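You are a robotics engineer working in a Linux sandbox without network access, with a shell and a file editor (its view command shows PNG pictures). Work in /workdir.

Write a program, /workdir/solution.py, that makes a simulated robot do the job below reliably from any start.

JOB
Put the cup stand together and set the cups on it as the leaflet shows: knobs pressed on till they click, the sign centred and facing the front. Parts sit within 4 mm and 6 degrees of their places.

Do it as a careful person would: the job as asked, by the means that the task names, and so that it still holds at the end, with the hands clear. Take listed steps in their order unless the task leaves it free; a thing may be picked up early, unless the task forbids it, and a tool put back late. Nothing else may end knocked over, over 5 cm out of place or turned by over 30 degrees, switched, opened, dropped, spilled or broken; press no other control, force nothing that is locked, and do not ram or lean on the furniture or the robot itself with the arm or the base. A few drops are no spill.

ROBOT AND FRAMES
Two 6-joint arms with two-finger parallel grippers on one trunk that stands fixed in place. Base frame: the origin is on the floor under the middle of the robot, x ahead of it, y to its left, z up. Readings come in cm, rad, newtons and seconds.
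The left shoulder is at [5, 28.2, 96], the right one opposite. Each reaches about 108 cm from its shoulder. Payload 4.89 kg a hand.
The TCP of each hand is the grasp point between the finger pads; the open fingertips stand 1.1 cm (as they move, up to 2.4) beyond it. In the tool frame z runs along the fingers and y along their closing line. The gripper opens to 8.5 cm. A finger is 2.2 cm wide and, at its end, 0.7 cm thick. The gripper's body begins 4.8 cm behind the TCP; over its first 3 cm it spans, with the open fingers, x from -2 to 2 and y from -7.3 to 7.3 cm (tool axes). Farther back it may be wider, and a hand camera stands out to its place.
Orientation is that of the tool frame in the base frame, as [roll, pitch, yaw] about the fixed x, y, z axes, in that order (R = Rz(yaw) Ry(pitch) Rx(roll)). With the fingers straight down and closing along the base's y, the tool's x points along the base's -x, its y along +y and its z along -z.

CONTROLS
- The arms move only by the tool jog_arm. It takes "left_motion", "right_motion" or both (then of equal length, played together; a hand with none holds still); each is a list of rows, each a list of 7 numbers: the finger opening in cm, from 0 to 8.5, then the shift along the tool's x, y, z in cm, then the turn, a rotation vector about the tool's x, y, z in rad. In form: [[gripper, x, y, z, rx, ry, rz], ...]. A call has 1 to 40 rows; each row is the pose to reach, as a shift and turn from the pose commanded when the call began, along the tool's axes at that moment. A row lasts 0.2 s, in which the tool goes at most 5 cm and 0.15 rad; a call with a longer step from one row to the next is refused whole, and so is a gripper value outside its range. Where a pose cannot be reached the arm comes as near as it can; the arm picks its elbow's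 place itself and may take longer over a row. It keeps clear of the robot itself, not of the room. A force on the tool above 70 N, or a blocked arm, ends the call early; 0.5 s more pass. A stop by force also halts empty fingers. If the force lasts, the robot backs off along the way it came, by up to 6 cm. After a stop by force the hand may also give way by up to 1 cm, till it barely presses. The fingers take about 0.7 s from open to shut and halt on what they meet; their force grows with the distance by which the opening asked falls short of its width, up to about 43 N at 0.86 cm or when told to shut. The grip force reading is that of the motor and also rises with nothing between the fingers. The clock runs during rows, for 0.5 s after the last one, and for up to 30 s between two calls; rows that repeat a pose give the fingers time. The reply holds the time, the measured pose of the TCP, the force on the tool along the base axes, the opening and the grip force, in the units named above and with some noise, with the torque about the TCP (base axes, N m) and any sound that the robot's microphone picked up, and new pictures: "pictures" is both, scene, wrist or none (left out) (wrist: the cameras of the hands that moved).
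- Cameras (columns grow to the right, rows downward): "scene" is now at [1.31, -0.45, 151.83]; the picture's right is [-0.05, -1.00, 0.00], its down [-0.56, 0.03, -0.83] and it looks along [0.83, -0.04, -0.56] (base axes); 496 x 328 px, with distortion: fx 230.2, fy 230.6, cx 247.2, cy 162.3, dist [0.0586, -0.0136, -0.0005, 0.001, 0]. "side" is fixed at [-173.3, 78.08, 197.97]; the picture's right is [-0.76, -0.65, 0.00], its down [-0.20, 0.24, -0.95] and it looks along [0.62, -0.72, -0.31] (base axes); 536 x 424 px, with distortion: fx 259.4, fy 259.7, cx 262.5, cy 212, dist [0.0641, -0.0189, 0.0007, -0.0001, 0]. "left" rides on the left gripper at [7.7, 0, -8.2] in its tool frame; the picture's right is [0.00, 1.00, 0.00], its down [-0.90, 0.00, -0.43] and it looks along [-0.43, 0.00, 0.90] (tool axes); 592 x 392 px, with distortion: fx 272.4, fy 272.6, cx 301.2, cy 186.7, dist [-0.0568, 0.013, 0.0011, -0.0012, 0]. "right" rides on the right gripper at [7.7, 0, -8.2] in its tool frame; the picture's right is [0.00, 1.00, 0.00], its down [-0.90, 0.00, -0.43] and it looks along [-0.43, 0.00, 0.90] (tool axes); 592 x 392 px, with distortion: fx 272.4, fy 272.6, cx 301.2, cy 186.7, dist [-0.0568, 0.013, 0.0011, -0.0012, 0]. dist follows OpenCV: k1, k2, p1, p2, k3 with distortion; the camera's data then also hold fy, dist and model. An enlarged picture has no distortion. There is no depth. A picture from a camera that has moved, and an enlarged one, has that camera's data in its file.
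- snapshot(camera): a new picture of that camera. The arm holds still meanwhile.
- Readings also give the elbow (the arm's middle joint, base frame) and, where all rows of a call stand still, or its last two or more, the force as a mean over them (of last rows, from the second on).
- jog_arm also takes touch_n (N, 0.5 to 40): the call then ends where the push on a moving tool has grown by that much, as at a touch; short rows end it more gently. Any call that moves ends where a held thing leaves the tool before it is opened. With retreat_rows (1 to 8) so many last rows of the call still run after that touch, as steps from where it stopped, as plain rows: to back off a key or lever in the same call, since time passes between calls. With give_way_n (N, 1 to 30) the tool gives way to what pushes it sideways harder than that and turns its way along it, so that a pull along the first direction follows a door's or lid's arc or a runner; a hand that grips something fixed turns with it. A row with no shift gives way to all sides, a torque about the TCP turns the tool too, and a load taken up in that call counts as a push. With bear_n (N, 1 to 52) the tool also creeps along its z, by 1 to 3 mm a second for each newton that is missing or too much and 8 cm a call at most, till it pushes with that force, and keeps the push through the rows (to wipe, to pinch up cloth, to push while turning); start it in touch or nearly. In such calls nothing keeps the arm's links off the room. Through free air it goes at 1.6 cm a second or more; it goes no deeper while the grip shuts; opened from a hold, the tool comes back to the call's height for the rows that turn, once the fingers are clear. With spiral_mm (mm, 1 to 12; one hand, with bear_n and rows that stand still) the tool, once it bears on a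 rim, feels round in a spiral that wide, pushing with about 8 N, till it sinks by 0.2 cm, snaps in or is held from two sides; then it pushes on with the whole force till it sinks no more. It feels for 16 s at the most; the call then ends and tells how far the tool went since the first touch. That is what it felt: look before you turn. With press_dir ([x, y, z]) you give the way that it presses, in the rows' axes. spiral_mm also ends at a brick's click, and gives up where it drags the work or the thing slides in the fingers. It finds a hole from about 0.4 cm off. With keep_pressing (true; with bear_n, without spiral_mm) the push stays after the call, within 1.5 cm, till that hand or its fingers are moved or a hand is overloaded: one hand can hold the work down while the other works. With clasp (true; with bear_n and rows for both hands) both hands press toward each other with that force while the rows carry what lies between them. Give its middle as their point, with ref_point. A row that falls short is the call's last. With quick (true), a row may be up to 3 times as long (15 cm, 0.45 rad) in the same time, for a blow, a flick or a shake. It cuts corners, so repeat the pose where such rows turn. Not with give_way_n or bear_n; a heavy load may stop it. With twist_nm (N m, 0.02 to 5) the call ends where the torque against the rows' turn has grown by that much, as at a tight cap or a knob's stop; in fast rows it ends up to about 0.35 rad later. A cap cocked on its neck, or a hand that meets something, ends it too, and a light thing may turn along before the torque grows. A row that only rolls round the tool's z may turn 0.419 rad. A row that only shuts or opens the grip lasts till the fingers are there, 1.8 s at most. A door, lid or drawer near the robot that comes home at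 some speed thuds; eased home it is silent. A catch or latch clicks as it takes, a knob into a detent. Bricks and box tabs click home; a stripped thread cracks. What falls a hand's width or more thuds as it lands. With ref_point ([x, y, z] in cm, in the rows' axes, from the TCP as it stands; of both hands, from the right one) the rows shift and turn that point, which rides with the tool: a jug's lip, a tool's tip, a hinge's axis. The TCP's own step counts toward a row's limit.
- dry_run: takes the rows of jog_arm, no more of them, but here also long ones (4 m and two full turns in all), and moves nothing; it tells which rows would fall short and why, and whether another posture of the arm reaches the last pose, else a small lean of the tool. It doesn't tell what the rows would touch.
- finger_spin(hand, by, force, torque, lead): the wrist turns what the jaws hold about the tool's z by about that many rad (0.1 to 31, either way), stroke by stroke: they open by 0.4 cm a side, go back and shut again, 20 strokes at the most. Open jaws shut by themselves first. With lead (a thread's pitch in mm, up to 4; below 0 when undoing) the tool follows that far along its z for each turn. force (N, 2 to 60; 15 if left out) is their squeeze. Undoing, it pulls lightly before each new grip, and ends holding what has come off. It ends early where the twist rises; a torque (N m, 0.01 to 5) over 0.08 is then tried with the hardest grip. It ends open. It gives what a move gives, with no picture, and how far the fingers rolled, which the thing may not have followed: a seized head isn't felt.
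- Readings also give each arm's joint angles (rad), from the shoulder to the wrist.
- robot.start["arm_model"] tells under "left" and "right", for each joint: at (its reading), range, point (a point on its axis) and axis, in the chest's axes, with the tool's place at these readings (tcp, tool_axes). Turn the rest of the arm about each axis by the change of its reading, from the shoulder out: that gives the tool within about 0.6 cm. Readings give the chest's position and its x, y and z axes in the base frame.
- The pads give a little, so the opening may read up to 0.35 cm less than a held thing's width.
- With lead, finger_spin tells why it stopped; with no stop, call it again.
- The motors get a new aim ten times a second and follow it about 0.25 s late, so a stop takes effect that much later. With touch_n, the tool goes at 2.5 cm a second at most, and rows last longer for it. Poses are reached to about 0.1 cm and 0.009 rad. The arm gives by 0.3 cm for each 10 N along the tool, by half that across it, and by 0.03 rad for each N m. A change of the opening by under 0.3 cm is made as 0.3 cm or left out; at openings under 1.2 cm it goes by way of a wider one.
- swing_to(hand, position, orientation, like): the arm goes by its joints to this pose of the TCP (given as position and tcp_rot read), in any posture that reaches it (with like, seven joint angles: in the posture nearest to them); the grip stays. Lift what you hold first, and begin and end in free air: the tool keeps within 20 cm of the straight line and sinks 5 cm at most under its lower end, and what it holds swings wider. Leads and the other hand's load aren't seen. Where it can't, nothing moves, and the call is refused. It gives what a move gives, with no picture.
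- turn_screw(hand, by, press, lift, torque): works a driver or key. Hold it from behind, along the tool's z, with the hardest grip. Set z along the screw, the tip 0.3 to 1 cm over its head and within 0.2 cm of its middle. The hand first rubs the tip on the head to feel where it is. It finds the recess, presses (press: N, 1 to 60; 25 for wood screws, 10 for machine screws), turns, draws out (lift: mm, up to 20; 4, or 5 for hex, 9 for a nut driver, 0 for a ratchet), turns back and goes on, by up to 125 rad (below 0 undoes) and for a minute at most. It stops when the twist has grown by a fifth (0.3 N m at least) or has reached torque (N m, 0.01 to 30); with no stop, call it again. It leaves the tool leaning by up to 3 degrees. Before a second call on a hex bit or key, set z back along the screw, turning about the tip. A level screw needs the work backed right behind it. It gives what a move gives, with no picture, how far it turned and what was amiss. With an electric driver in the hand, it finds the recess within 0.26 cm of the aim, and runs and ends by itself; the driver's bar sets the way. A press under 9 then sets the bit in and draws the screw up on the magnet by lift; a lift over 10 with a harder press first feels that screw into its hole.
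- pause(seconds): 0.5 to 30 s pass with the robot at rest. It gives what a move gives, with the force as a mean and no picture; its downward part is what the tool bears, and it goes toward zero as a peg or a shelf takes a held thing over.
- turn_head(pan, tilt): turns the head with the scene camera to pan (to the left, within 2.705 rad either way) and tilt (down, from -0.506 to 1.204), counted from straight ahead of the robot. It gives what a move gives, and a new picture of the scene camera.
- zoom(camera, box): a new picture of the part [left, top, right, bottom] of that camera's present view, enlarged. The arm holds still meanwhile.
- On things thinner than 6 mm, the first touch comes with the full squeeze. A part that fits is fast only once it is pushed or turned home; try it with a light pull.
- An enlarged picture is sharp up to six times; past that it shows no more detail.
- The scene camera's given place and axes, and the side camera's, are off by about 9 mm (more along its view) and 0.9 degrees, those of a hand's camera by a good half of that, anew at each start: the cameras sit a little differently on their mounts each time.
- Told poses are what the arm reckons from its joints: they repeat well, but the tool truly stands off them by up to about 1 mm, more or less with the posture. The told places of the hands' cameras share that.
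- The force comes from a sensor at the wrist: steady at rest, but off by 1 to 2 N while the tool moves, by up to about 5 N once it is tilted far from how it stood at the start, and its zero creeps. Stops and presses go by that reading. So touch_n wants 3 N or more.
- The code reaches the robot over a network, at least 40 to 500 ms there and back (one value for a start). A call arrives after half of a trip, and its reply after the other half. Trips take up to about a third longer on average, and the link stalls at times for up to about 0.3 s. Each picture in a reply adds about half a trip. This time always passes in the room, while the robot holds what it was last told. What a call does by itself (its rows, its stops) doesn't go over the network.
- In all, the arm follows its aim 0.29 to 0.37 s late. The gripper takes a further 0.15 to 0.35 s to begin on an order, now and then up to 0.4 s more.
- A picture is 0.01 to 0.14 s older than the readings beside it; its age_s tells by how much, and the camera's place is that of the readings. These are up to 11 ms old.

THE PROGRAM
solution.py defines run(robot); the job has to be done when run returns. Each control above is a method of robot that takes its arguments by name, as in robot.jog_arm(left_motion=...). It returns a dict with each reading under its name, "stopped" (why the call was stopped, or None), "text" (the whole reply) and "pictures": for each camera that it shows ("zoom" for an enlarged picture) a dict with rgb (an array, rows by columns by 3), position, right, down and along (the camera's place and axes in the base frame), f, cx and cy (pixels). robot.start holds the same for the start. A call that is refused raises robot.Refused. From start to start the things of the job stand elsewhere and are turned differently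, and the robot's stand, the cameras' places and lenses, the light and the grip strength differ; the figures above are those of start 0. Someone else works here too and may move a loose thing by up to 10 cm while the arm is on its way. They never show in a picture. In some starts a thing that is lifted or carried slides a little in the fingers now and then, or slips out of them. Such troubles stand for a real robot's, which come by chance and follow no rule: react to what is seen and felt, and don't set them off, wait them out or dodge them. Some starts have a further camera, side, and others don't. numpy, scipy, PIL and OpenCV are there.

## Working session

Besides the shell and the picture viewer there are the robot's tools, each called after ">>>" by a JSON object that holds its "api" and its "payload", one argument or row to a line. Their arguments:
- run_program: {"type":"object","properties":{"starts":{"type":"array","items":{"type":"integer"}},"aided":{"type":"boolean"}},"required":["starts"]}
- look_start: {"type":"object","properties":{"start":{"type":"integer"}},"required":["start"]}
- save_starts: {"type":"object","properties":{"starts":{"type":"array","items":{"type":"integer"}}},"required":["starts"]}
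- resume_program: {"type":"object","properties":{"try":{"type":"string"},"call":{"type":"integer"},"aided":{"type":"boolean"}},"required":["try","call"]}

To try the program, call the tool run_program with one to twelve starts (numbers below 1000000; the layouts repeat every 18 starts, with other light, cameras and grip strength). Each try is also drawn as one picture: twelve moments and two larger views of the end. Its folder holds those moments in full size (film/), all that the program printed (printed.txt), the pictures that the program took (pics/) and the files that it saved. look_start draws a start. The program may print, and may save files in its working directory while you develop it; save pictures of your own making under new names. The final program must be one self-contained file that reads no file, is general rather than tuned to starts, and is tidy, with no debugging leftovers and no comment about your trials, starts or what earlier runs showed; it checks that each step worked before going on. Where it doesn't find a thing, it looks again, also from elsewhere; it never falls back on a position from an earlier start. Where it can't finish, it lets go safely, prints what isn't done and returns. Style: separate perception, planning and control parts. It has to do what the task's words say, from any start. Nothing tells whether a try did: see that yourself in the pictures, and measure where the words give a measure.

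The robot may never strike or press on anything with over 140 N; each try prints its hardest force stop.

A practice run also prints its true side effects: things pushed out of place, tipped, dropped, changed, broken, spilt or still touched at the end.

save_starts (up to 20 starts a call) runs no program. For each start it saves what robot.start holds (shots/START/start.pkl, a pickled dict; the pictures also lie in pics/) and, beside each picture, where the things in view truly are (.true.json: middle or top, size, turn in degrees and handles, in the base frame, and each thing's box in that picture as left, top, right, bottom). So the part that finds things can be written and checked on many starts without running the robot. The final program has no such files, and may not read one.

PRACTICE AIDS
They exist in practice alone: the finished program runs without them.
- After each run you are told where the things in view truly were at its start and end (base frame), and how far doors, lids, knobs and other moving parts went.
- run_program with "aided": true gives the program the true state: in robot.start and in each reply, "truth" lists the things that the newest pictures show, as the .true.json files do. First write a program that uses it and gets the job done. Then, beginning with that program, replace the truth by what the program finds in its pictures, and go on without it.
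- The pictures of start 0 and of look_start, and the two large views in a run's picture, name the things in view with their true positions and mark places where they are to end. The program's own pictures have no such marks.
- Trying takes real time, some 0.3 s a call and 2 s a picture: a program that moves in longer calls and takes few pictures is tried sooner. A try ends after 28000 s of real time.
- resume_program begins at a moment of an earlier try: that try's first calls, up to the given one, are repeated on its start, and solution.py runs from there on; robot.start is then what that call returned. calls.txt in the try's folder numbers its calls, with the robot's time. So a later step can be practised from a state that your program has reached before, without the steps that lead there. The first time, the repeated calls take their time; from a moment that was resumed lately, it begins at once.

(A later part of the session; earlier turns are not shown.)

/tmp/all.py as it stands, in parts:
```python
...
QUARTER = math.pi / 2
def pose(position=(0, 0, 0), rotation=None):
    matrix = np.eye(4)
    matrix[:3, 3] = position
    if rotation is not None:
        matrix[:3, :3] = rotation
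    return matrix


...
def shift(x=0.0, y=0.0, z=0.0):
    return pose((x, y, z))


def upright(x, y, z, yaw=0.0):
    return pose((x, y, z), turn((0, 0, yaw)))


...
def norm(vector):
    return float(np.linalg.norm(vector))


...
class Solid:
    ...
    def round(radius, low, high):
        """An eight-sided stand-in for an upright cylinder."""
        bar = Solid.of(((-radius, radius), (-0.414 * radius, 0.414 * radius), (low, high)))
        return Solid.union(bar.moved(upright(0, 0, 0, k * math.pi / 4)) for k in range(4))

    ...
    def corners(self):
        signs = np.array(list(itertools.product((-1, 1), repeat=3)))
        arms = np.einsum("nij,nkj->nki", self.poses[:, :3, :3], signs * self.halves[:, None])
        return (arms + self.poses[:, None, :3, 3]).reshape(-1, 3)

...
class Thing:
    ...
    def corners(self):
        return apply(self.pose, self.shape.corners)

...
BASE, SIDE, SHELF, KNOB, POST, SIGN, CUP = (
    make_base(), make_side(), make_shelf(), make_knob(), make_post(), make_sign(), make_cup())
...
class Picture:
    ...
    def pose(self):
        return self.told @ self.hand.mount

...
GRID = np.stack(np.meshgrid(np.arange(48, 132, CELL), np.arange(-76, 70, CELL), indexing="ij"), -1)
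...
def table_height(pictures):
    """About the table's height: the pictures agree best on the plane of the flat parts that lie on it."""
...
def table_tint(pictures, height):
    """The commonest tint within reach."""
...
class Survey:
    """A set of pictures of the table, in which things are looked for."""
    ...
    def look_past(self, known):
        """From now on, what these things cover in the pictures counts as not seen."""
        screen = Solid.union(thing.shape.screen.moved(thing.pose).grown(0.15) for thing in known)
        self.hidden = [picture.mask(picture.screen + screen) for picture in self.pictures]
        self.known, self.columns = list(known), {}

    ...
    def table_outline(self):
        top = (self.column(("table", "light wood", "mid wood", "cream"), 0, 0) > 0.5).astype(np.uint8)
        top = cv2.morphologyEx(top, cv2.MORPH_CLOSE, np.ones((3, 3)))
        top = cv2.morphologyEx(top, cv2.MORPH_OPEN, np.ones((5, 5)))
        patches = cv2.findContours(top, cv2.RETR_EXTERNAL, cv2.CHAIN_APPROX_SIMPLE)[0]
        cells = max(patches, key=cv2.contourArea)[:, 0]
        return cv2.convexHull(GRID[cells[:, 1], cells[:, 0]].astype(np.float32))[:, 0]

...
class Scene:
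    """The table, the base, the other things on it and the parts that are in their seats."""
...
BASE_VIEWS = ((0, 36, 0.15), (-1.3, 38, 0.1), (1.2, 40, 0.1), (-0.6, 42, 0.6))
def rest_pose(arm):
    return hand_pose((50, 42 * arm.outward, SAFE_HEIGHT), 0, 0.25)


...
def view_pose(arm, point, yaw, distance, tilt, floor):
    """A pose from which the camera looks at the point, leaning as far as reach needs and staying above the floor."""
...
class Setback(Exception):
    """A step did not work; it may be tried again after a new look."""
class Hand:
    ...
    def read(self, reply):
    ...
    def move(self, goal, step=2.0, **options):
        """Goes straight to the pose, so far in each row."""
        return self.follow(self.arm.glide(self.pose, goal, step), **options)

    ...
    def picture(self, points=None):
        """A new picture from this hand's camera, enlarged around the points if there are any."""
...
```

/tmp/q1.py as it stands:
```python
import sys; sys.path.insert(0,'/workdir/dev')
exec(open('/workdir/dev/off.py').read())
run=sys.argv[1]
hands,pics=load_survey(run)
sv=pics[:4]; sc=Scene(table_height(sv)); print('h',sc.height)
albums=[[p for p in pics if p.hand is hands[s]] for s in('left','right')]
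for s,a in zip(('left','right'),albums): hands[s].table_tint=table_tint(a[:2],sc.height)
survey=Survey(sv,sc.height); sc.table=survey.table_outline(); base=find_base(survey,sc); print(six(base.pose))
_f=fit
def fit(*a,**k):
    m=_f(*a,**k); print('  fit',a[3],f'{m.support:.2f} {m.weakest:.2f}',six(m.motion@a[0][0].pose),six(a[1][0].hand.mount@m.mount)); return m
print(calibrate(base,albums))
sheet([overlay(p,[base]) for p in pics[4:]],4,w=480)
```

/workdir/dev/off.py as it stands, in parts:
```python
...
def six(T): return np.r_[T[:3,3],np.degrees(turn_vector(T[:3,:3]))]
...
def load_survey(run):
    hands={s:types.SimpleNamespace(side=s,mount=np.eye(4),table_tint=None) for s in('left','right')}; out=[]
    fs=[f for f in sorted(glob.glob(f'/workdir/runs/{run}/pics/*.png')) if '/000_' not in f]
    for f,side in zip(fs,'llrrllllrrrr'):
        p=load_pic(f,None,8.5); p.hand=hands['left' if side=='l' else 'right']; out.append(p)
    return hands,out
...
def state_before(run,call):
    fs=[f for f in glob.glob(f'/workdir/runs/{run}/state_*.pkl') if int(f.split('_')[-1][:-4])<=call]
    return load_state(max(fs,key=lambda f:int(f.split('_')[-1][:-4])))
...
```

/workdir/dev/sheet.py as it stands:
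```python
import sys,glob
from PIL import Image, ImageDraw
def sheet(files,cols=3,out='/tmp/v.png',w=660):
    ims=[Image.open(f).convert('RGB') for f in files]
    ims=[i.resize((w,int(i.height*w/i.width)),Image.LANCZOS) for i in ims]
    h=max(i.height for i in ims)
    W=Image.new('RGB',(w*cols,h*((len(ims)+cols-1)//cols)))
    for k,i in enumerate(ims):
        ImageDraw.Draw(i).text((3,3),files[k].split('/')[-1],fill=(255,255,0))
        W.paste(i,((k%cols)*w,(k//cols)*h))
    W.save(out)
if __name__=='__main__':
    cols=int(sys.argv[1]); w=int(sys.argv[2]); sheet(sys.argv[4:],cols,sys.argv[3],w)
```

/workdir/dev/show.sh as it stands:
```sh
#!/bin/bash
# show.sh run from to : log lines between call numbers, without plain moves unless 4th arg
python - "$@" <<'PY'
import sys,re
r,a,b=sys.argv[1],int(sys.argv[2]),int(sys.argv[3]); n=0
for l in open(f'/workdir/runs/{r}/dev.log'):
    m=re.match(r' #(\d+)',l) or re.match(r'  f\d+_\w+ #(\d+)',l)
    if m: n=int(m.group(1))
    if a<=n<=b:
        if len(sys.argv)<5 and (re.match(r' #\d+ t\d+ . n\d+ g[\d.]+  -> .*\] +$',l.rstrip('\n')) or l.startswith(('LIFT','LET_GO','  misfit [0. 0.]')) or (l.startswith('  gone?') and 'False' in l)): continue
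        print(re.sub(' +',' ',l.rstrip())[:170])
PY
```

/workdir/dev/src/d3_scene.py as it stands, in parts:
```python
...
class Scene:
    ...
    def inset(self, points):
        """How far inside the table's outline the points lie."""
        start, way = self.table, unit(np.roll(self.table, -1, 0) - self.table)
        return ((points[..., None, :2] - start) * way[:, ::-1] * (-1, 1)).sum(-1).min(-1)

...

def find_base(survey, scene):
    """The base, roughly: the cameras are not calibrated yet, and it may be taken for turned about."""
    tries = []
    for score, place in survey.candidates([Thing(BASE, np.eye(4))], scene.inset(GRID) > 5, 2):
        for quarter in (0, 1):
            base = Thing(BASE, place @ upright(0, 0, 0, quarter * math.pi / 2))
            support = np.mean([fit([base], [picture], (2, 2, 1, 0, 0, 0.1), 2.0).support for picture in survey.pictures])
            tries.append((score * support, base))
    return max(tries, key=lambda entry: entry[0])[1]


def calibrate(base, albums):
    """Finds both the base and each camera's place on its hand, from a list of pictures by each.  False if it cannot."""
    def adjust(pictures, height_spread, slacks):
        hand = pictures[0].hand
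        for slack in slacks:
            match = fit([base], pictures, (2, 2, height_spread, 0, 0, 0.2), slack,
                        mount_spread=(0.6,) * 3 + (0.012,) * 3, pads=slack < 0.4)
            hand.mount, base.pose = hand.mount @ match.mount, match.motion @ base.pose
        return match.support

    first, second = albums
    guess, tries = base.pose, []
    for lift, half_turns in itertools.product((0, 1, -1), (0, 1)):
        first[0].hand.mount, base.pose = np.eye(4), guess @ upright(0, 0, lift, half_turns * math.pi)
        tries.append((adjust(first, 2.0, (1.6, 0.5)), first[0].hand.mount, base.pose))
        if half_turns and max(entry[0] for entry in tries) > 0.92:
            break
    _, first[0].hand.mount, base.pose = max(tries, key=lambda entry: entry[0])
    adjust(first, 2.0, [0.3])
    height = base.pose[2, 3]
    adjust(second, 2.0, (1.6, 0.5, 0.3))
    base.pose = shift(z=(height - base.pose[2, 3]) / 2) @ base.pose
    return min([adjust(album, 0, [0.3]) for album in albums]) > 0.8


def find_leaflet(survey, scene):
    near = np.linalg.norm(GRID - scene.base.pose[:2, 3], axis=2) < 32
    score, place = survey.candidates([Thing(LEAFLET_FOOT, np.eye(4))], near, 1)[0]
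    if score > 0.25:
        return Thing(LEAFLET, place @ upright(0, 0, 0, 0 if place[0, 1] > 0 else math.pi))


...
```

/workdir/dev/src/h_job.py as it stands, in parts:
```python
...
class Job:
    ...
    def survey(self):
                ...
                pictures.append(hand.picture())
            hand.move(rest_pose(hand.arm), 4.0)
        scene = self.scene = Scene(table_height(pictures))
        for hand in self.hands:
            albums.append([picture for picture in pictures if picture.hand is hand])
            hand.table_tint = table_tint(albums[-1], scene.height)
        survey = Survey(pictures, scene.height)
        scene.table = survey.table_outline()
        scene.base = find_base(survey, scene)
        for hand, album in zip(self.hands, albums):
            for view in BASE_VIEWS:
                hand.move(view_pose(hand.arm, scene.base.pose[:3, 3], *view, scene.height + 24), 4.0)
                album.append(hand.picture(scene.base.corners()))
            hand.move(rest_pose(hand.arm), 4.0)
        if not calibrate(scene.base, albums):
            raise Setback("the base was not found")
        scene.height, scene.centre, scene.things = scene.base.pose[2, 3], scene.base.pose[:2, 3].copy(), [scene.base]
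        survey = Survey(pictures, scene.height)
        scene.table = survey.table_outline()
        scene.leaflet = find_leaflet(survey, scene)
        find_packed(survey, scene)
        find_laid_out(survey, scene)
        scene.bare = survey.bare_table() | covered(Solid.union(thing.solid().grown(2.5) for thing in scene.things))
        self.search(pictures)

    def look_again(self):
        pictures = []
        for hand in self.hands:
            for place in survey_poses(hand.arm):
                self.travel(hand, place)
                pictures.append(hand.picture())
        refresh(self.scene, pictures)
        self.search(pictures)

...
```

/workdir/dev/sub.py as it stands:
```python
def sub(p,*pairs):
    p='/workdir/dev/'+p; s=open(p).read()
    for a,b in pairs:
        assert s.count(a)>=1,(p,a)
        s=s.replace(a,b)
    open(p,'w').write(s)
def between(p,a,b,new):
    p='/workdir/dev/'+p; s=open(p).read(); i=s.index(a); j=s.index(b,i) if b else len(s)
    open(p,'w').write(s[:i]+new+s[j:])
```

```bash
cd /workdir/dev; cat > /tmp/e1.py <<'E'
exec(open('/workdir/dev/sub.py').read())
between('src/d3_scene.py','def find_base(','def calibrate(','''def base_sightings(survey, scene):
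    """Where the base may be, the likeliest first.  The cameras are not calibrated yet, so its turn is left open."""
    def merit(candidate):
        score, place = candidate
        bases = [Thing(BASE, place @ upright(0, 0, 0, yaw)) for yaw in (0, QUARTER)]
        return score * max(sum(fit([base], [picture], (2, 2, 1, 0, 0, 0.1), 2.0).support for picture in survey.pictures)
                           for base in bases)

    candidates = survey.candidates([Thing(BASE, np.eye(4))], scene.inset(GRID) > 5, 2)
    return [Thing(BASE, place) for _, place in sorted(candidates, key=merit, reverse=True)]


''')
sub('src/d3_scene.py',('''    for lift, half_turns in itertools.product((0, 1, -1), (0, 1)):
        first[0].hand.mount, base.pose = np.eye(4), guess @ upright(0, 0, lift, half_turns * math.pi)
''','''    for hand in (first[0].hand, second[0].hand):
        hand.mount = np.eye(4)
    for lift, quarters in itertools.product((1, 0, 2, -1), (0, 2, 1, 3)):
        first[0].hand.mount, base.pose = np.eye(4), guess @ upright(0, 0, lift, quarters * QUARTER)
'''),('if half_turns and max','if quarters > 1 and max'))
E
cat sub.py; python /tmp/e1.py; sed -i 's/base=find_base(survey,sc)/base=base_sightings(survey,sc)[0]/' /tmp/q1.py; time python /tmp/q1.py 018_start129 | tail -12; grep -n "SETBACK\|retry\|SEATED" /workdir/runs/018_start117/dev.log | cut -c1-150
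```

```text
def sub(p,*pairs):
    p='/workdir/dev/'+p; s=open(p).read()
    for a,b in pairs:
        assert s.count(a)>=1,(p,a)
        s=s.replace(a,b)
    open(p,'w').write(s)
def between(p,a,b,new):
    p='/workdir/dev/'+p; s=open(p).read(); i=s.index(a); j=s.index(b,i) if b else len(s)
    open(p,'w').write(s[:i]+new+s[j:])
  fit 0.5 0.37 0.30 [  91.66    6.83   70.49   -0.     -0.   -179.35] [ 0.36  0.32  0.95  1.08 -0.01 -1.15]
  fit 1.6 0.36 0.22 [91.78  6.14 69.61  0.    0.   90.65] [ 0.09 -0.46  2.02  0.18 -0.73 -0.78]
  fit 0.5 0.37 0.26 [91.76  6.22 69.42  0.    0.   90.81] [ 0.15 -0.74  2.14  0.1  -0.72 -0.95]
  fit 1.6 0.35 0.20 [ 91.75   6.16  69.76   0.     0.   -89.39] [ 0.12 -0.35  1.96  0.2  -0.77 -0.78]
  fit 0.5 0.37 0.27 [ 91.76   6.22  69.43   0.     0.   -89.2 ] [ 0.15 -0.73  2.12  0.09 -0.73 -0.94]
  fit 0.3 0.44 0.39 [92.21  5.5  71.8   0.    0.    1.  ] [ 0.04 -0.94  1.71 -0.3  -0.44 -0.98]
  fit 1.6 0.40 0.39 [91.73  6.07 71.87  0.    0.    1.  ] [-0.04 -1.52  0.85 -1.    0.67 -0.12]
  fit 0.5 0.45 0.43 [91.8   6.22 71.37  0.    0.    0.67] [-0.09 -2.53  1.3  -1.81  0.67 -0.13]
  fit 0.3 0.44 0.42 [91.83  6.23 71.27  0.    0.    0.66] [-0.08 -2.61  1.41 -1.85  0.65 -0.12]
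  fit 0.3 0.36 0.29 [91.62  6.36 71.53  0.    0.    1.65] [-0.18 -0.95  1.85 -0.07  0.14 -2.08]
  fit 0.3 0.40 0.39 [91.6   6.18 71.53  0.    0.    1.45] [-0.35 -2.72  1.35 -2.13  0.91 -0.36]
False
151:SETBACK stopped in row 6 (right hand): the held thing left the tool; the commanded pose is now the measured one
217:  SEATED side right True 4 [0.01 0.09 0.04] toolx [ 0. -1.  0.] bias [0. 0.]
249:  SEATED side right True 5 [-0.34 -0.21  0.28] toolx [-0.   -0.99 -0.11] bias [0. 0.]
262:SETBACK the side is not seen to sit well
319:  SEATED side right True 4 [-0.37  0.03 -0.2 ] toolx [ 0.   -0.99 -0.15] bias [-0.02  0.12]
349:  SEATED shelf left True 4 [ 0.16 -0.01 -0.11] toolx [-1.  0. -0.] bias [0. 0.]
377:  SEATED shelf left True 3 [-0.02 -0.   -0.08] toolx [-1.  0. -0.] bias [0. 0.]
408:  SEATED shelf left True 3 [-0.01  0.06  0.  ] toolx [-1.    0.   -0.08] bias [0. 0.]
437:  SEATED knob right True 3 [ 0.12  0.   -0.34] toolx [-1.  0.  0.] bias [0. 0.]
461:  SEATED knob right True 3 [ 0.09 -0.02 -0.47] toolx [-0.99  0.   -0.13] bias [0. 0.]
486:  SEATED knob left True 3 [ 0.06 -0.01 -0.27] toolx [0. 1. 0.] bias [0. 0.]
509:SETBACK the knob and its seat cannot be made out
585:  SEATED knob right True 3 [ 0.07  0.1  -0.34] toolx [-0.01 -1.    0.  ] bias [0. 0.]
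609:  SEATED knob right True 3 [ 0.03  0.07 -0.35] toolx [-0. -1.  0.] bias [0. 0.]
634:SETBACK the knob is not where it was put
717:  SEATED knob right True 3 [ 0.02  0.04 -0.54] toolx [-0.01 -1.    0.03] bias [0. 0.]
747:  SEATED post right False 6 [0.04 0.28 2.3 ] toolx [-0.   -1.    0.01] bias [0. 0.]
762:  SEATED post right False 6 [ 0.28 -0.09  2.34] toolx [-0.   -1.   -0.01] bias [0. 0.]
777:  SEATED post right False 6 [ 0.35 -0.1   2.28] toolx [-0.   -1.   -0.02] bias [0. 0.]
792:  SEATED post right False 6 [ 0.18 -0.07  2.26] toolx [-0.   -1.   -0.02] bias [0. 0.]
793:SETBACK the post does not go in
804:SETBACK the post cannot be set down
908:SETBACK a post was not found
929:    if len([s for s in _SET if "retry" not in s]) > _MAXSET: raise RuntimeError("too many setbacks")
real	0m13.047s
user	0m13.284s
sys	0m0.220s
```

```bash
cd /workdir/dev; python /tmp/q1.py 018_start129 | head -14; ls /workdir/runs/018_start129 | head -20; grep -i "base" /workdir/runs/018_start129/*.txt | head -5
```

```text
h 71.0
[92.   6.4 71.   0.   0.   0. ]
  fit 1.6 0.43 0.38 [91.44  6.3  72.26  0.    0.    1.42] [-0.53 -0.02 -0.36  0.77  0.28 -1.01]
  fit 0.5 0.45 0.41 [91.42  6.3  72.35  0.    0.    1.53] [-0.57  0.05 -0.43  0.82  0.31 -1.03]
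  fit 1.6 0.43 0.39 [  91.43    6.3    72.24   -0.     -0.   -178.51] [-0.54 -0.01 -0.35  0.81  0.31 -1.05]
  fit 0.5 0.44 0.39 [  91.42    6.31   72.31   -0.     -0.   -178.42] [-0.58  0.04 -0.4   0.83  0.33 -1.07]
  fit 1.6 0.32 0.22 [92.    6.82 70.66  0.    0.   90.47] [ 0.23 -0.59  0.92 -0.02 -0.23 -0.23]
  fit 0.5 0.35 0.25 [91.9   6.95 70.64  0.    0.   90.55] [ 0.31 -0.94  1.1  -0.19 -0.27 -0.39]
  fit 1.6 0.33 0.22 [ 91.98   6.81  70.7    0.     0.   -89.55] [ 0.25 -0.48  0.91  0.13 -0.28 -0.28]
  fit 0.5 0.36 0.26 [ 91.9    6.95  70.64   0.     0.   -89.42] [ 0.33 -0.91  1.11 -0.13 -0.3  -0.42]
  fit 1.6 0.41 0.35 [91.34  6.29 71.94  0.    0.    0.24] [-0.23 -0.35 -0.7   0.05 -0.23  0.13]
  fit 0.5 0.42 0.37 [91.34  6.27 71.81  0.    0.    0.11] [-0.26 -0.41 -0.65  0.03 -0.19  0.23]
  fit 1.6 0.38 0.32 [  91.33    6.31   72.01   -0.     -0.   -179.75] [-0.21 -0.36 -0.71  0.04 -0.25  0.09]
  fit 0.5 0.41 0.36 [  91.34    6.27   71.84   -0.     -0.   -179.88] [-0.25 -0.4  -0.66  0.03 -0.21  0.22]
calls.txt
dev.log
film
film.png
pics
printed.txt
solution.py
/workdir/runs/018_start129/printed.txt:calls 224 real 432 setbacks ['#32 the base was not found', '#64 the base was not found', '#96 the base was not found', '#128 the base was not found', '#160 the base was not found', '#192 the base was not found', '#224 the base was not found']
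```

View /tmp/s.png

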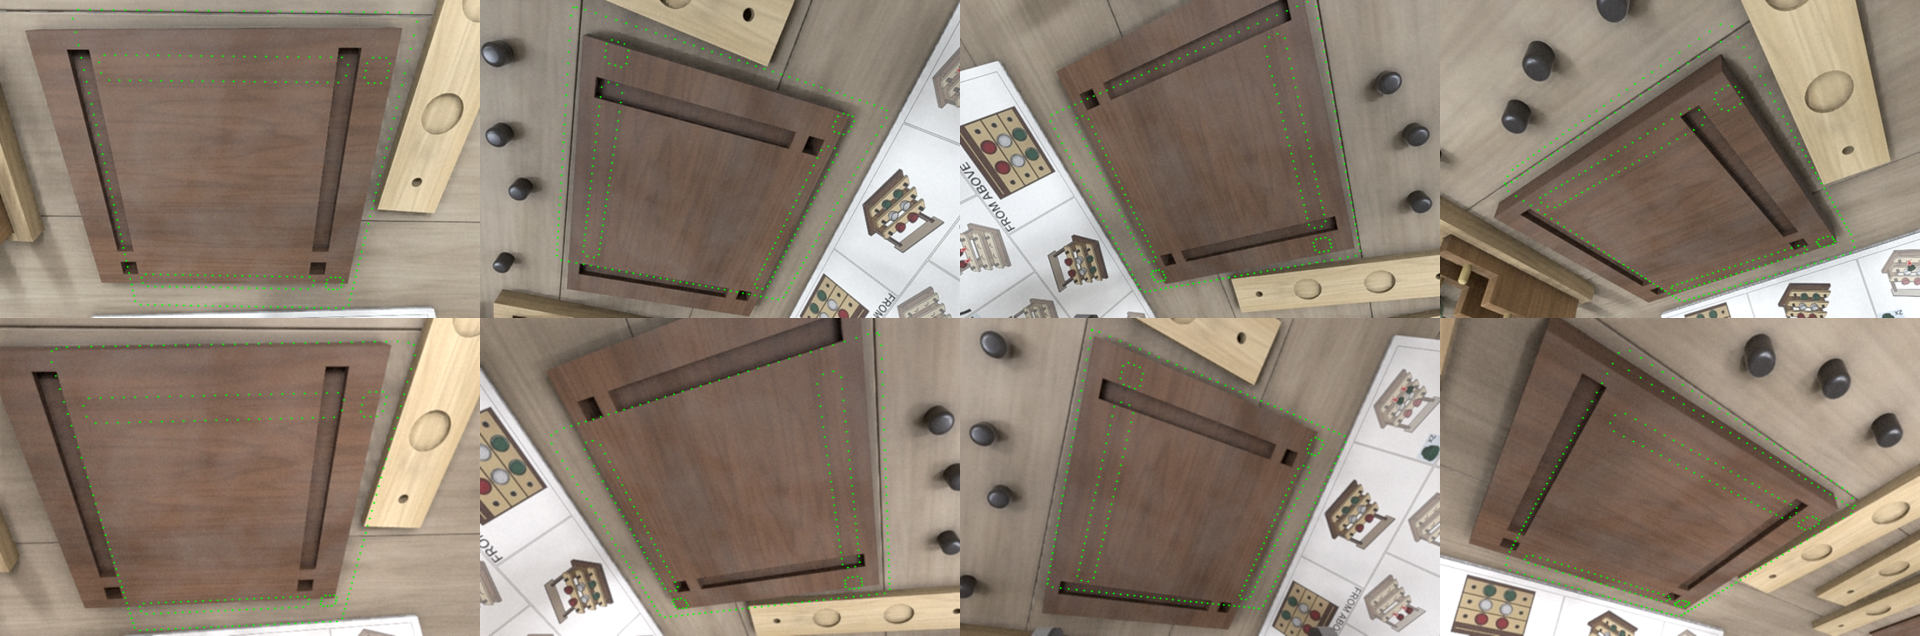

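```bash
cd /workdir/dev; cat > /tmp/q2.py <<'E'
exec(open('/workdir/dev/off.py').read())
for run in sys.argv[1:]:
    hands,pics=load_survey(run)
    sv=pics[:4]; h=table_height(sv); h2=table_height(pics[4:8])
    albums=[[p for p in pics if p.hand is hands[s]] for s in('left','right')]
    for s,a in zip(('left','right'),albums): hands[s].table_tint=table_tint(a[:2],h)
    sc=Scene(h); survey=Survey(sv,h); sc.table=survey.table_outline(); base=base_sightings(survey,sc)[0]
    near=np.linalg.norm(GRID-base.pose[:2,3],axis=2)<8
    try: true=six(state_before(run,40)[0].base.pose)[[0,1,2,5]]
    except: true=None
    print(run[-3:],h,h2,six(base.pose)[[0,1,5]],true)
    S=Survey(albums[0][2:],h); o=[]
    for z in (69,70,71,72,73,74,75):
        S.height=z; S.look_past([]); s,p=S.candidates([Thing(BASE,np.eye(4))],near,1)[0]; o.append(f'{z}:{s:.2f} {six(p)[[0,1,5]].round(1)}')
    print('   ',*o)
E
python /tmp/q2.py 018_start129 018_start128 018_start113 018_start117 018_start120 016_start121
```

```text
129 71.0 73.5 [92.   6.4  0. ] None
    69:0.58 [91.6  8.4  0. ] 70:0.61 [91.2  7.6  0. ] 71:0.63 [92.   7.2  0. ] 72:0.67 [ 91.2   4.8 -91.3] 73:0.78 [ 90.8   4.4 -91.3] 74:0.79 [90.   4.4 92.2] 75:0.75 [ 89.6   4.8 -91.3]
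128 73.5 74.0 [ 86.8  -14.    88.24] [ 87.36 -13.68  73.03 -91.97]
    69:0.55 [89.2 -8.8 -3. ] 70:0.60 [89.2 -9.2 -3. ] 71:0.65 [ 88.8 -10.   -3. ] 72:0.70 [ 88.4 -10.8  -3. ] 73:0.70 [ 88.  -11.2  -3. ] 74:0.72 [ 87.6 -11.6   0. ] 75:0.77 [ 86.4 -13.6  88.2]
113 73.5 73.5 [ 93.6  -12.8  -91.28] [ 94.47 -12.63  73.04 -90.57]
    69:0.58 [97.6 -8.8  0. ] 70:0.63 [97.2 -9.2  0. ] 71:0.67 [ 96. -10.   0.] 72:0.68 [ 95.6 -10.8   0. ] 73:0.70 [ 94.  -13.2 -91.3] 74:0.76 [ 93.6 -12.8 -91.3] 75:0.75 [ 93.2 -12.8 -91.3]
117 73.0 73.5 [ 87.6   -2.   176.47] [88.   -2.03 73.1  -5.02]
    69:0.55 [ 86.   -2.  -95.3] 70:0.58 [86.  -1.6 84.2] 71:0.63 [86.  -2.4 84.2] 72:0.68 [ 86.4  -2.4 -95.3] 73:0.72 [ 88.4  -2.4 176.5] 74:0.86 [ 88.   -2.  176.5] 75:0.82 [ 87.2  -2.  176.5]
120 74.0 71.5 [ 85.2  -13.2   96.26] [ 86.11 -12.7   73.05 -83.99]
    69:0.63 [87.2 -9.2  8. ] 70:0.69 [  86.8  -10.  -175.5] 71:0.70 [  86.4  -10.4 -175.5] 72:0.69 [  86.   -10.8 -175.5] 73:0.68 [  85.2  -10.8 -175.5] 74:0.71 [ 84.8 -12.   96.3] 75:0.69 [ 84.4 -12.   96.3]
121 72.5 72.5 [ 90.     0.   176.47] [89.9  -0.21 73.02 -4.21]
    69:0.59 [ 94.8   0.  -95.3] 70:0.62 [ 94.   -0.8 -95.3] 71:0.68 [ 93.2  -0.8 -95.3] 72:0.69 [ 92.8   0.  -95.3] 73:0.80 [ 89.6   0.  176.5] 74:0.79 [ 89.2   0.  176.5] 75:0.74 [88.8  0.4 -7.1]
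```

```bash
cd /workdir/dev; cat > /tmp/e1.py <<'E'
exec(open('/workdir/dev/sub.py').read())
between('src/d3_scene.py','def calibrate(','def find_leaflet(','''def base_guesses(base, pictures):
    """Poses near that of the base for a range of table heights, the likeliest first."""
    survey, near = Survey(pictures, base.pose[2, 3]), np.linalg.norm(GRID - base.pose[:2, 3], axis=2) < 8
    guesses = [(score, place @ shift(z=lift - 0.7)) for lift in range(-3, 5)
               for score, place in survey.candidates([Thing(BASE, shift(z=lift))], near, 1)]
    return [place for _, place in sorted(guesses, key=lambda guess: -guess[0])]


def calibrate(base, albums):
    """Finds both the base and each camera's place on its hand, from a list of pictures by each.  False if it cannot."""
    def adjust(pictures, height_spread, slacks):
        hand = pictures[0].hand
        for slack in slacks:
            match = fit([base], pictures, (2, 2, height_spread, 0, 0, 0.2), slack,
                        mount_spread=(0.6,) * 3 + (0.012,) * 3, pads=slack < 0.4)
            hand.mount, base.pose = hand.mount @ match.mount, match.motion @ base.pose
        return match.support

    first, second = albums
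    first[0].hand.mount = second[0].hand.mount = np.eye(4)
    tries = []
    for guess, half_turns in itertools.product(base_guesses(base, first + second), (0, 1)):
        first[0].hand.mount, base.pose = np.eye(4), guess @ upright(0, 0, 0, half_turns * math.pi)
        tries.append((adjust(first, 2.0, (1.6, 0.5)), first[0].hand.mount, base.pose))
        if half_turns and max(entry[0] for entry in tries) > 0.92:
            break
    _, first[0].hand.mount, base.pose = max(tries, key=lambda entry: entry[0])
    adjust(first, 2.0, [0.3])
    height = base.pose[2, 3]
    adjust(second, 2.0, (1.6, 0.5, 0.3))
    base.pose = shift(z=(height - base.pose[2, 3]) / 2) @ base.pose
    return min([adjust(album, 0, [0.3]) for album in albums]) > 0.8


''')
sub('src/h_job.py',('''        scene.base = find_base(survey, scene)
        for hand, album in zip(self.hands, albums):
            for view in BASE_VIEWS:
                hand.move(view_pose(hand.arm, scene.base.pose[:3, 3], *view, scene.height + 24), 4.0)
                album.append(hand.picture(scene.base.corners()))
            hand.move(rest_pose(hand.arm), 4.0)
        if not calibrate(scene.base, albums):
            raise Setback("the base was not found")
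''','''        for scene.base in base_sightings(survey, scene):
            if calibrate(scene.base, [album + self.look_round_base(album[0].hand) for album in albums]):
                break
        else:
            raise Setback("the base was not found")
'''),('''    def look_again(self):''','''    def look_round_base(self, hand):
        base, pictures = self.scene.base, []
        for view in BASE_VIEWS:
            hand.move(view_pose(hand.arm, base.pose[:3, 3], *view, self.scene.height + 24), 4.0)
            pictures.append(hand.picture(base.corners()))
        hand.move(rest_pose(hand.arm), 4.0)
        return pictures

    def look_again(self):'''))
E
python /tmp/e1.py; cat > /tmp/q1.py <<'E'
exec(open('/workdir/dev/off.py').read())
_f=fit; L=[]
def fit(*a,**k):
    m=_f(*a,**k); L.append(round(float(m.support),2)); return m
for run in sys.argv[1:]:
    hands,pics=load_survey(run); t=time.time()
    sv=pics[:4]; sc=Scene(table_height(sv))
    albums=[[p for p in pics if p.hand is hands[s]] for s in('left','right')]
    for s,a in zip(('left','right'),albums): hands[s].table_tint=table_tint(a[:2],sc.height)
    survey=Survey(sv,sc.height); sc.table=survey.table_outline(); base=base_sightings(survey,sc)[0]; L.clear()
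    print(run[-3:],sc.height,calibrate(base,albums),six(base.pose)[[0,1,2,5]],L[1:-6:2],L[-2:],round(time.time()-t),flush=True)
E
(python /tmp/q1.py 018_start1{29,28,13,15,16,17,19} > /tmp/o1 &  python /tmp/q1.py 018_start1{20,23,25,26,27} 016_start1{14,21} > /tmp/o2; wait); cat /tmp/o1 /tmp/o2; ./show.sh 018_start117 545 680
```

```text
129 71.0 True [ 89.99   3.66  72.99 -89.19] [0.97, 0.92] [0.97, 0.94] 10
128 73.5 True [ 87.36 -13.68  73.04 -91.96] [0.93, 0.97] [0.97, 0.97] 9
113 73.5 True [ 94.46 -12.63  73.06 -90.56] [0.94, 0.78] [0.94, 0.96] 9
115 73.0 True [ 88.15  -6.65  72.99 -91.32] [0.99, 0.94] [0.98, 0.91] 10
116 73.5 True [ 86.94  -1.28  72.98 -87.91] [0.92, 0.96] [0.95, 0.96] 9
117 73.0 True [88.   -2.02 73.1  -5.06] [0.9, 0.95] [0.95, 0.95] 10
119 72.5 True [ 83.47  -1.61  73.05 -94.03] [0.96, 0.92] [0.95, 0.96] 9
120 74.0 True [ 86.11 -12.7   73.06 -84.02] [0.92, 0.97] [0.97, 0.99] 9
123 75.0 True [ 85.58  -8.86  73.02 -91.03] [0.97, 0.93] [0.97, 0.98] 9
125 72.5 True [ 85.41  -2.33  72.97 -84.24] [0.93, 0.97] [0.97, 0.97] 9
126 72.5 True [ 84.72  -2.87  72.91 -95.64] [0.94, 0.89] [0.94, 0.95] 9
127 73.5 True [ 88.85  -8.25  73.04 -87.44] [0.96, 0.92] [0.97, 0.98] 9
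114 73.0 True [ 87.23  -3.33  72.96 -98.21] [0.97, 0.93] [0.98, 0.96] 10
121 72.5 True [89.9  -0.21 73.04 -4.21] [0.92, 0.96] [0.97, 0.99] 10
 f177_base #549 sup 0.88/0.87 n 2003 d [ 0.07 -0. 0. 0. 0. 0.15] OK
 f178_rack #549 sup 0.91/0.86 n 510 d [ 0.01 -0.03 0. 0. 0. -0.08] OK
 f179_signholder #549 sup 0.61/0.56 n 344 d [-0.01 0.49 0. 0. 0. 0.05] OK
 f180_post #549 sup 0.31/0.31 n 234 d [-0.1 0.08 -0. -0.05 0. 10.8 ] BAD
 gone? post [ 73.65 -28.06 75.78] 0.31 225 True
 f181_cup #549 sup 0.94/0.92 n 135 d [ 0. -0.05 0. 0. 0. -0.35] OK
 f182_cup #549 sup 0.67/0.64 n 150 d [-0.02 0.03 0. 0. 0. 1.16] OK
 f183_cup #549 sup 0.88/0.81 n 142 d [-0.02 -0.02 0. 0. 0. -3.2 ] OK
 f184_cup #549 sup 0.86/0.81 n 173 d [ 0.01 -0.02 0. 0. 0. -0.23] OK
 f185_cup #549 sup 0.63/0.59 n 160 d [ 0.1 -0.04 0. 0. 0. -0.88] OK
 f186_cup #549 sup 0.65/0.62 n 181 d [-0.01 0. 0. 0. 0. -0.56] OK
SEARCH
FIND_STRAYS post [-10. 9.7 0.4]
 f187_post #556 sup 0.34/0.20 n 208 d [ 0.31 -0.02 0.28 1.03 -1.02 14.65] BAD
 f188_post #556 sup 0.41/0.28 n 216 d [ 0.09 0.31 0.07 1.81 -0.38 0.36] BAD
 identify post [65.34 45.54 74.2 70.93 68.94 70.39] -> [65.34 45.54 74.2 70.93 68.94 70.39] False
 f189_post #562 sup 0.51/0.45 n 199 d [-0.38 -1.4 0.4 -3.35 0.95 0.53] BAD
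 f190_post #562 sup 0.51/0.39 n 198 d [-0.25 -0.78 0.33 -3.86 0.41 0.47] BAD
 identify post [ 65.96 44.63 74.35 -13.93 123.35 115.5 ] -> [ 65.96 44.63 74.35 -13.93 123.35 115.5 ] False
 f191_post #568 sup 0.41/0.29 n 220 d [ 0.37 -1.5 0.4 0.14 3.08 4.98] BAD
 f192_post #568 sup 0.22/0.11 n 227 d [-0.7 -0.37 0.03 -0.61 1.27 9.36] BAD
 identify post [ 91.96 44.88 74.07 -69.2 71.11 66.46] -> [ 91.96 44.88 74.07 -69.2 71.11 66.46] False
FIND_STRAYS post [-10. 9.7 0.4]
 f193_post #582 sup 0.48/0.38 n 211 d [ 0.37 0.64 0.16 7.27 -1.2 5.71] BAD
 f194_post #582 sup 0.47/0.34 n 215 d [ 0.01 -0.27 0.08 0.01 0.14 14.81] BAD
 identify post [65.55 45.75 73.72 76.73 63.56 77.17] -> [65.55 45.75 73.72 76.73 63.56 77.17] False
 f195_post #588 sup 0.55/0.46 n 225 d [ 0.86 -1.91 0.23 -4.44 -1.24 44.18] OK
 f196_post #588 sup 0.54/0.42 n 214 d [-0.07 0.11 0.15 -0.5 -0.21 4.48] BAD
 identify post [ 91.99 44.94 74.04 -67.85 74.61 66.85] -> [ 93.88 45.01 73.1 -40.86 101.84 101.65] False
 f197_post #594 sup 0.22/0.20 n 209 d [-0.55 0.49 -0.32 0.78 3.64 -1.21] BAD
 f198_post #594 sup 0.17/0.12 n 216 d [ 0.04 -0.23 -0.62 -2.26 0.4 -2.88] BAD
 identify post [89.7 52.24 72.53 -0.35 -2.38 2.23] -> [89.7 52.24 72.53 -0.35 -2.38 2.23] False
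FIND_STRAYS post [-10. 9.7 0.4]
 f199_post #610 sup 0.44/0.33 n 217 d [ 0.29 0.31 0.18 6.06 -1.41 11. ] BAD
 f200_post #610 sup 0.41/0.23 n 208 d [ 0.09 0.12 0.11 -0.07 -0.01 1.65] BAD
 identify post [65.53 45.67 73.81 78.27 62.04 79.08] -> [65.53 45.67 73.81 78.27 62.04 79.08] False
 f201_post #616 sup 0.44/0.35 n 212 d [ 0.63 0.13 -0.57 0.1 0.35 4.41] BAD
 f202_post #616 sup 0.43/0.32 n 212 d [-0.81 -0.26 -0.04 0.42 -1.96 13.53] BAD
 identify post [ 66.33 63.29 73.57 70.19 68.62 -67.8 ] -> [ 66.33 63.29 73.57 70.19 68.62 -67.8 ] False
 f203_post #622 sup 0.41/0.34 n 225 d [ 0.24 -1.5 0.35 -0.89 2.67 6.19] BAD
 f204_post #622 sup 0.31/0.24 n 228 d [ 0.2 -0.85 -0.11 -2.44 -0.43 11.95] BAD
 identify post [ 91.99 44.94 74.04 -67.85 74.61 66.85] -> [ 91.99 44.94 74.04 -67.85 74.61 66.85] False
 face 0.3559715151786804
 things 22 missing ['post'] empty 9
FILL post [-10. 9.7 0.4]
SETBACK a post was not found
Traceback (most recent call last):
 File "solution.py", line 2192, in g
 r = f(self, *a, **k)
 File "solution.py", line 2016, in fill
 raise Setback(f"a {seat.name} was not found")
<run_path>.Setback: a post was not found

During handling of the above exception, another exception occurred:

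Traceback (most recent call last):
 File "solution.py", line 2231, in run
 try: _run(_Robot(robot))
 ~~~~^^^^^^^^^^^^^^^
 File "solution.py", line 2123, in run
 job.do()
 ~~~~~~^^
 File "solution.py", line 1790, in do
 self.fill(seat)
 ~~~~~~~~~^^^^^^
 File "solution.py", line 2198, in g
 if len([s for s in _SET if "retry" not in s]) > _MAXSET: raise RuntimeError("too many setbacks")
 ^^^^^^^^^^^^^^^^^^^^^^^^^^^^^^^^^^^^^^^
RuntimeError: too many setbacks
```

```bash
cd /workdir/dev; cat > /tmp/e1.py <<'E'
exec(open('/workdir/dev/sub.py').read())
sub('src/d3_scene.py',('''    for guess, half_turns in itertools.product(base_guesses(base, first + second), (0, 1)):
        first[0].hand.mount, base.pose = np.eye(4), guess @ upright(0, 0, 0, half_turns * math.pi)
        tries.append((adjust(first, 2.0, (1.6, 0.5)), first[0].hand.mount, base.pose))
        if half_turns and max(entry[0] for entry in tries) > 0.92:
            break
''','''    for guess in base_guesses(base, first + second):
        first[0].hand.mount, base.pose = np.eye(4), guess
        for slacks in ((1.6, 0.5), (0.5,), (0.5,)):
            tries.append((adjust(first, 2.0, slacks), first[0].hand.mount, base.pose))
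            base.pose = base.pose @ upright(0, 0, 0, math.pi)
        if max(entry[0] for entry in tries) > 0.92:
            break
'''))
E
python /tmp/e1.py; ./show.sh 018_start117 490 545 all | grep -v "^ f1[0-9]*_\(cup\|rack\)"
```

```text
 #490 t1279 r n4 g0.0 -> [63.88 3.93 94.73] op 1.6 F [0.8, 0.3, 0.1]
 f158_heldpost #491 sup 0.98/0.91 n 35 d [0.02 0.01 0. 0.03 0.03 0. ] OK
 f159_base #491 sup 0.85/0.81 n 81 d [ 0.01 -0.02 0. 0. 0. -0.08] OK
 #492 t1281 r n2 g0.0 -> [64.01 3.91 94.73] op 1.6 F [1.1, 0.4, -0.7]
INSERT post [-10. 9.7 0.4]
 #493 t1282 r n3 g0.0 {'touch_n': 10.0} -> [63.9 3.9 93.85] op 1.6 F [0.6, 1.6, -0.5]
 #494 t1284 r n19 g0.0 {'touch_n': 5.0} -> [63.96 3.9 93.33] op 1.6 F [0.5, 0.5, 0.8] stopped in row 6 (right hand): TOUCH
 #495 t1301 r n2 g0.0 {'bear_n': 10, 'spiral_mm': 3} -> [63.91 4.19 93.2 ] op 1.6 F [0.1, -0.2, 7.6] {'the right tool went since the first touch': [-0.07, 0.28, -0.13]}
 #496 t1303 r n5 g0.0 {'bear_n': 12} -> [63.91 4.21 93.19] op 1.6 F [-0.9, 0.4, 11.6]
 f160_heldpost #497 sup 0.99/0.96 n 33 d [-0.04 0.03 -0.13 -0.07 1.1 0. ] OK
 #498 t1305 r n5 g0.0 -> [63.97 4.22 94.13] op 1.6 F [0.6, 1.3, -1.1]
 SEATED post right False 6 [0.04 0.28 2.3 ] toolx [-0. -1. 0.01] bias [0. 0.]
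LINE_UP post [-10. 9.7 0.4]
 f161_heldpost #499 sup 0.98/0.91 n 37 d [ 0.02 -0.03 0.02 -0. -0. -0. ] OK
 f162_base #499 sup 0.90/0.84 n 80 d [0.01 0.02 0. 0. 0. 0.01] OK
 #500 t1306 r n4 g0.0 -> [63.94 3.98 94.62] op 1.6 F [0.8, 0.9, -1.3]
 f163_heldpost #501 sup 0.99/0.93 n 37 d [-0.03 0. -0.02 -0.02 0.02 0. ] OK
 f164_base #501 sup 0.86/0.82 n 83 d [-0. 0.03 0. 0. 0. 0.02] OK
 #502 t1308 r n3 g0.0 -> [63.94 3.86 94.57] op 1.6 F [0.2, 1.0, -1.4]
INSERT post [-10. 9.7 0.4]
 #503 t1309 r n3 g0.0 {'touch_n': 10.0} -> [63.96 3.88 93.74] op 1.6 F [0.4, 0.7, -0.1]
 #504 t1311 r n19 g0.0 {'touch_n': 5.0} -> [63.95 3.89 93.23] op 1.6 F [0.6, 0.1, 0.3] stopped in row 7 (right hand): TOUCH
 #505 t1328 r n2 g0.0 {'bear_n': 10, 'spiral_mm': 3} -> [64.18 3.91 93.12] op 1.6 F [-2.1, 3.1, 8.2] {'the right tool went since the first touch': [0.22, -0.01, -0.09]}
 #506 t1330 r n5 g0.0 {'bear_n': 12} -> [64.2 3.93 93.11] op 1.6 F [-1.5, 2.5, 11.4]
 f165_heldpost #507 sup 0.98/0.89 n 31 d [-0.01 0.01 -0.08 -0.08 0.16 0. ] OK
 #508 t1332 r n5 g0.0 -> [64.25 3.84 94.03] op 1.6 F [0.2, 1.1, -1.7]
 SEATED post right False 6 [ 0.28 -0.09 2.34] toolx [-0. -1. -0.01] bias [0. 0.]
LINE_UP post [-10. 9.7 0.4]
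 f166_heldpost #509 sup 0.98/0.89 n 33 d [ 0.03 0.02 -0.01 -0.05 0.1 0. ] OK
 f167_base #509 sup 0.87/0.79 n 82 d [-0.02 -0.03 0. 0. 0. -0.02] OK
 #510 t1334 r n3 g0.0 -> [64.02 3.83 94.43] op 1.6 F [0.7, 0.8, -0.9]
 f168_heldpost #511 sup 0.97/0.86 n 35 d [ 0.01 -0.02 -0.02 -0.07 0.08 -0. ] OK
 f169_base #511 sup 0.88/0.81 n 82 d [ 0.02 -0. 0. 0. 0. 0.03] OK
 #512 t1335 r n2 g0.0 -> [63.92 3.94 94.55] op 1.6 F [1.0, 0.7, -1.3]
INSERT post [-10. 9.7 0.4]
 #513 t1336 r n3 g0.0 {'touch_n': 10.0} -> [64.01 3.87 93.57] op 1.6 F [0.1, 0.9, 0.1]
 #514 t1338 r n18 g0.0 {'touch_n': 5.0} -> [64. 3.87 93.12] op 1.6 F [0.7, 1.2, 0.8] stopped in row 6 (right hand): TOUCH
 #515 t1356 r n2 g0.0 {'bear_n': 10, 'spiral_mm': 3} -> [64.23 3.93 93.02] op 1.6 F [-1.9, 2.0, 7.5] {'the right tool went since the first touch': [0.21, 0.04, -0.1]}
 #516 t1357 r n5 g0.0 {'bear_n': 12} -> [64.27 3.94 93.02] op 1.6 F [-2.4, 1.9, 11.6]
 f170_heldpost #517 sup 0.98/0.89 n 30 d [-0.02 -0.01 -0.08 -0.07 0.15 0. ] OK
 #518 t1359 r n5 g0.0 -> [64.32 3.82 93.86] op 1.6 F [0.8, 0.3, -0.7]
 SEATED post right False 6 [ 0.35 -0.1 2.28] toolx [-0. -1. -0.02] bias [0. 0.]
LINE_UP post [-10. 9.7 0.4]
 f171_heldpost #519 sup 0.98/0.90 n 31 d [ 0.02 0. -0.01 0.02 0.08 -0. ] OK
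 f172_base #519 sup 0.87/0.77 n 82 d [ 0.01 -0. 0. 0. 0. 0.01] OK
 #520 t1361 r n4 g0.0 -> [63.91 3.84 94.43] op 1.6 F [0.7, 1.1, -1.1]
 f173_heldpost #521 sup 0.97/0.86 n 35 d [ 0.02 0. -0. 0.04 0.07 -0. ] OK
 f174_base #521 sup 0.88/0.79 n 83 d [-0.01 0.01 0. 0. 0. -0.03] OK
 #522 t1362 r n2 g0.0 -> [64.01 3.95 94.4 ] op 1.6 F [1.1, 0.1, -1.1]
INSERT post [-10. 9.7 0.4]
 #523 t1364 r n3 g0.0 {'touch_n': 10.0} -> [64. 3.84 93.42] op 1.6 F [1.0, 0.5, 0.1]
 #524 t1366 r n18 g0.0 {'touch_n': 5.0} -> [63.92 3.87 93.02] op 1.6 F [0.6, 0.7, 0.7] stopped in row 7 (right hand): TOUCH
 #525 t1383 r n2 g0.0 {'bear_n': 10, 'spiral_mm': 3} -> [64.13 3.9 92.95] op 1.6 F [-1.5, 1.4, 9.1] {'the right tool went since the first touch': [0.21, 0.04, -0.08]}
 #526 t1384 r n5 g0.0 {'bear_n': 12} -> [64.12 3.92 92.94] op 1.6 F [-1.3, 1.6, 11.3]
 f175_heldpost #527 sup 0.98/0.93 n 27 d [-0.09 -0.01 -0.03 -0.07 1.51 -0. ] OK
 #528 t1386 r n5 g0.0 -> [64.15 3.85 93.75] op 1.6 F [0.5, 1.3, -0.8]
 SEATED post right False 6 [ 0.18 -0.07 2.26] toolx [-0. -1. -0.02] bias [0. 0.]
SETBACK the post does not go in
LAY_DOWN
 #529 t1387 r n1 g0.0 -> [64.14 3.85 93.75] op 1.6 F [0.4, 1.0, -1.0]
 #530 t1389 r n4 g0.0 -> [64.17 3.86 96.74] op 1.6 F [1.0, 0.4, -0.6]
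PUT_DOWN [ 73.64 -28.15 73.6 ]
 #531 t1398 r n40 g0.0 -> [ 64.94 -25.81 106.76] op 1.6 F [0.2, 1.6, -0.3]
 #532 t1400 r n7 g0.0 -> [ 73.57 -28.07 106.67] op 1.6 F [0.6, 0.7, -0.7]
 #533 t1405 r n6 g0.0 {'touch_n': 12.5} -> [ 73.52 -28.12 95.08] op 1.6 F [1.1, 0.5, 0.2]
 f176_heldpost #534 sup 0.98/0.97 n 47 d [-0.09 0.06 -0.05 -0.02 1.66 0.01] OK
 #535 t1407 r n4 g0.0 -> [ 73.38 -28.14 94.94] op 1.6 F [0.8, 0.7, 0.3]
 #536 t1409 r n20 g0.0 {'touch_n': 5.0} -> [ 73.41 -28.12 93.68] op 1.6 F [0.8, 0.6, 1.3] stopped in row 10 (right hand): TOUCH
SETBACK the post cannot be set down
LAY_DOWN
 #537 t1410 r n11 g0.0 {'touch_n': 5.0} -> [ 73.41 -28.12 93.68] op 1.6 F [0.5, 0.5, 1.4] stopped in row 3 (right hand): TOUCH
 #538 t1412 r n1 g3.3 -> [ 73.4 -28.11 93.67] op 3.32 F [0.6, 0.8, 0.8]
 #539 t1414 r n6 g3.3 -> [ 73.35 -28.2 98.17] op 3.32 F [1.0, 0.3, -0.3]
LOOK_AGAIN
 #540 t1417 r n12 g3.3 -> [ 50.04 -42.09 113.96] op 3.32 F [1.5, 0.4, 0.5]
 #541 t1418 l n4 g3.5 -> [ 58.04 36.98 113.96] op 3.56 F [-0.7, 1.4, -2.2]
 #543 t1421 l n10 g3.5 -> [ 61.87 8.98 113.94] op 3.56 F [-0.5, 1.5, -2.2]
 #545 t1424 l n12 g3.5 -> [ 49.93 41.99 114.05] op 3.56 F [-0.4, 0.9, -1.6]
```

```bash
cd /workdir/dev; R=/workdir/runs/018_start117; ./show.sh 018_start117 478 490 all; python sheet.py 3 620 /tmp/s.png $R/f15[5-9]*.jpg $R/f160*.jpg $R/f17[56]*.jpg $R/film.png
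```

```text
 #478 t1246 r n1 g3.5 -> [ 85.43 -11.45 80.84] op 3.48 F [0.4, 1.1, 0.5]
 #479 t1248 r n6 g3.5 -> [ 85.42 -11.48 84.33] op 3.48 F [0.4, 0.0, -0.6]
FILL post [-10. 9.7 0.4]
BRING post right cost 1.0 grip [ 0. 0. 18.1] tilt 0.00 post [-10. 9.7 0.4]
TAKE post right cost 1.0 grip [ 0. 0. 18.1] tilt 0.00
 #480 t1254 r n23 g3.3 -> [ 73.86 -28.29 96.28] op 3.48 F [0.6, 1.2, 0.0]
 f155_post #481 sup 0.98/0.98 n 61 d [-0.03 -0.13 0. 0. 0. -0.47] OK
 #482 t1255 r n3 g3.3 -> [ 73.68 -28.06 94.68] op 3.48 F [1.2, 0.0, 0.1]
 #483 t1257 r n6 g3.3 {'touch_n': 5.0} -> [ 73.68 -28.17 91.71] op 3.48 F [0.1, 0.8, 0.6]
 #484 t1259 r n1 g0.0 -> [ 73.68 -28.17 91.7 ] op 1.6 F [0.0, 0.7, 0.4]
LIFT
 #485 t1261 r n8 g0.0 -> [ 73.66 -28.17 95.23] op 1.6 F [0.7, 1.1, -0.9]
 #486 t1270 r n40 g0.0 -> [ 64.05 3.71 110.42] op 1.6 F [0.6, 0.7, -0.7]
 #487 t1271 r n2 g0.0 -> [ 63.93 3.73 108.27] op 1.6 F [0.5, 0.6, -0.5]
 #488 t1277 r n12 g0.0 {'touch_n': 12.5} -> [64.06 3.72 94.52] op 1.6 F [1.2, 0.4, -0.1]
LINE_UP post [-10. 9.7 0.4]
 f156_heldpost #489 sup 0.97/0.86 n 35 d [ 0.07 -0.06 0.23 0.09 -0.46 -0.01] OK
 f157_base #489 sup 0.88/0.80 n 83 d [ 0.04 0.11 0. 0. 0. -0.22] OK
 #490 t1279 r n4 g0.0 -> [63.88 3.93 94.73] op 1.6 F [0.8, 0.3, 0.1]
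```

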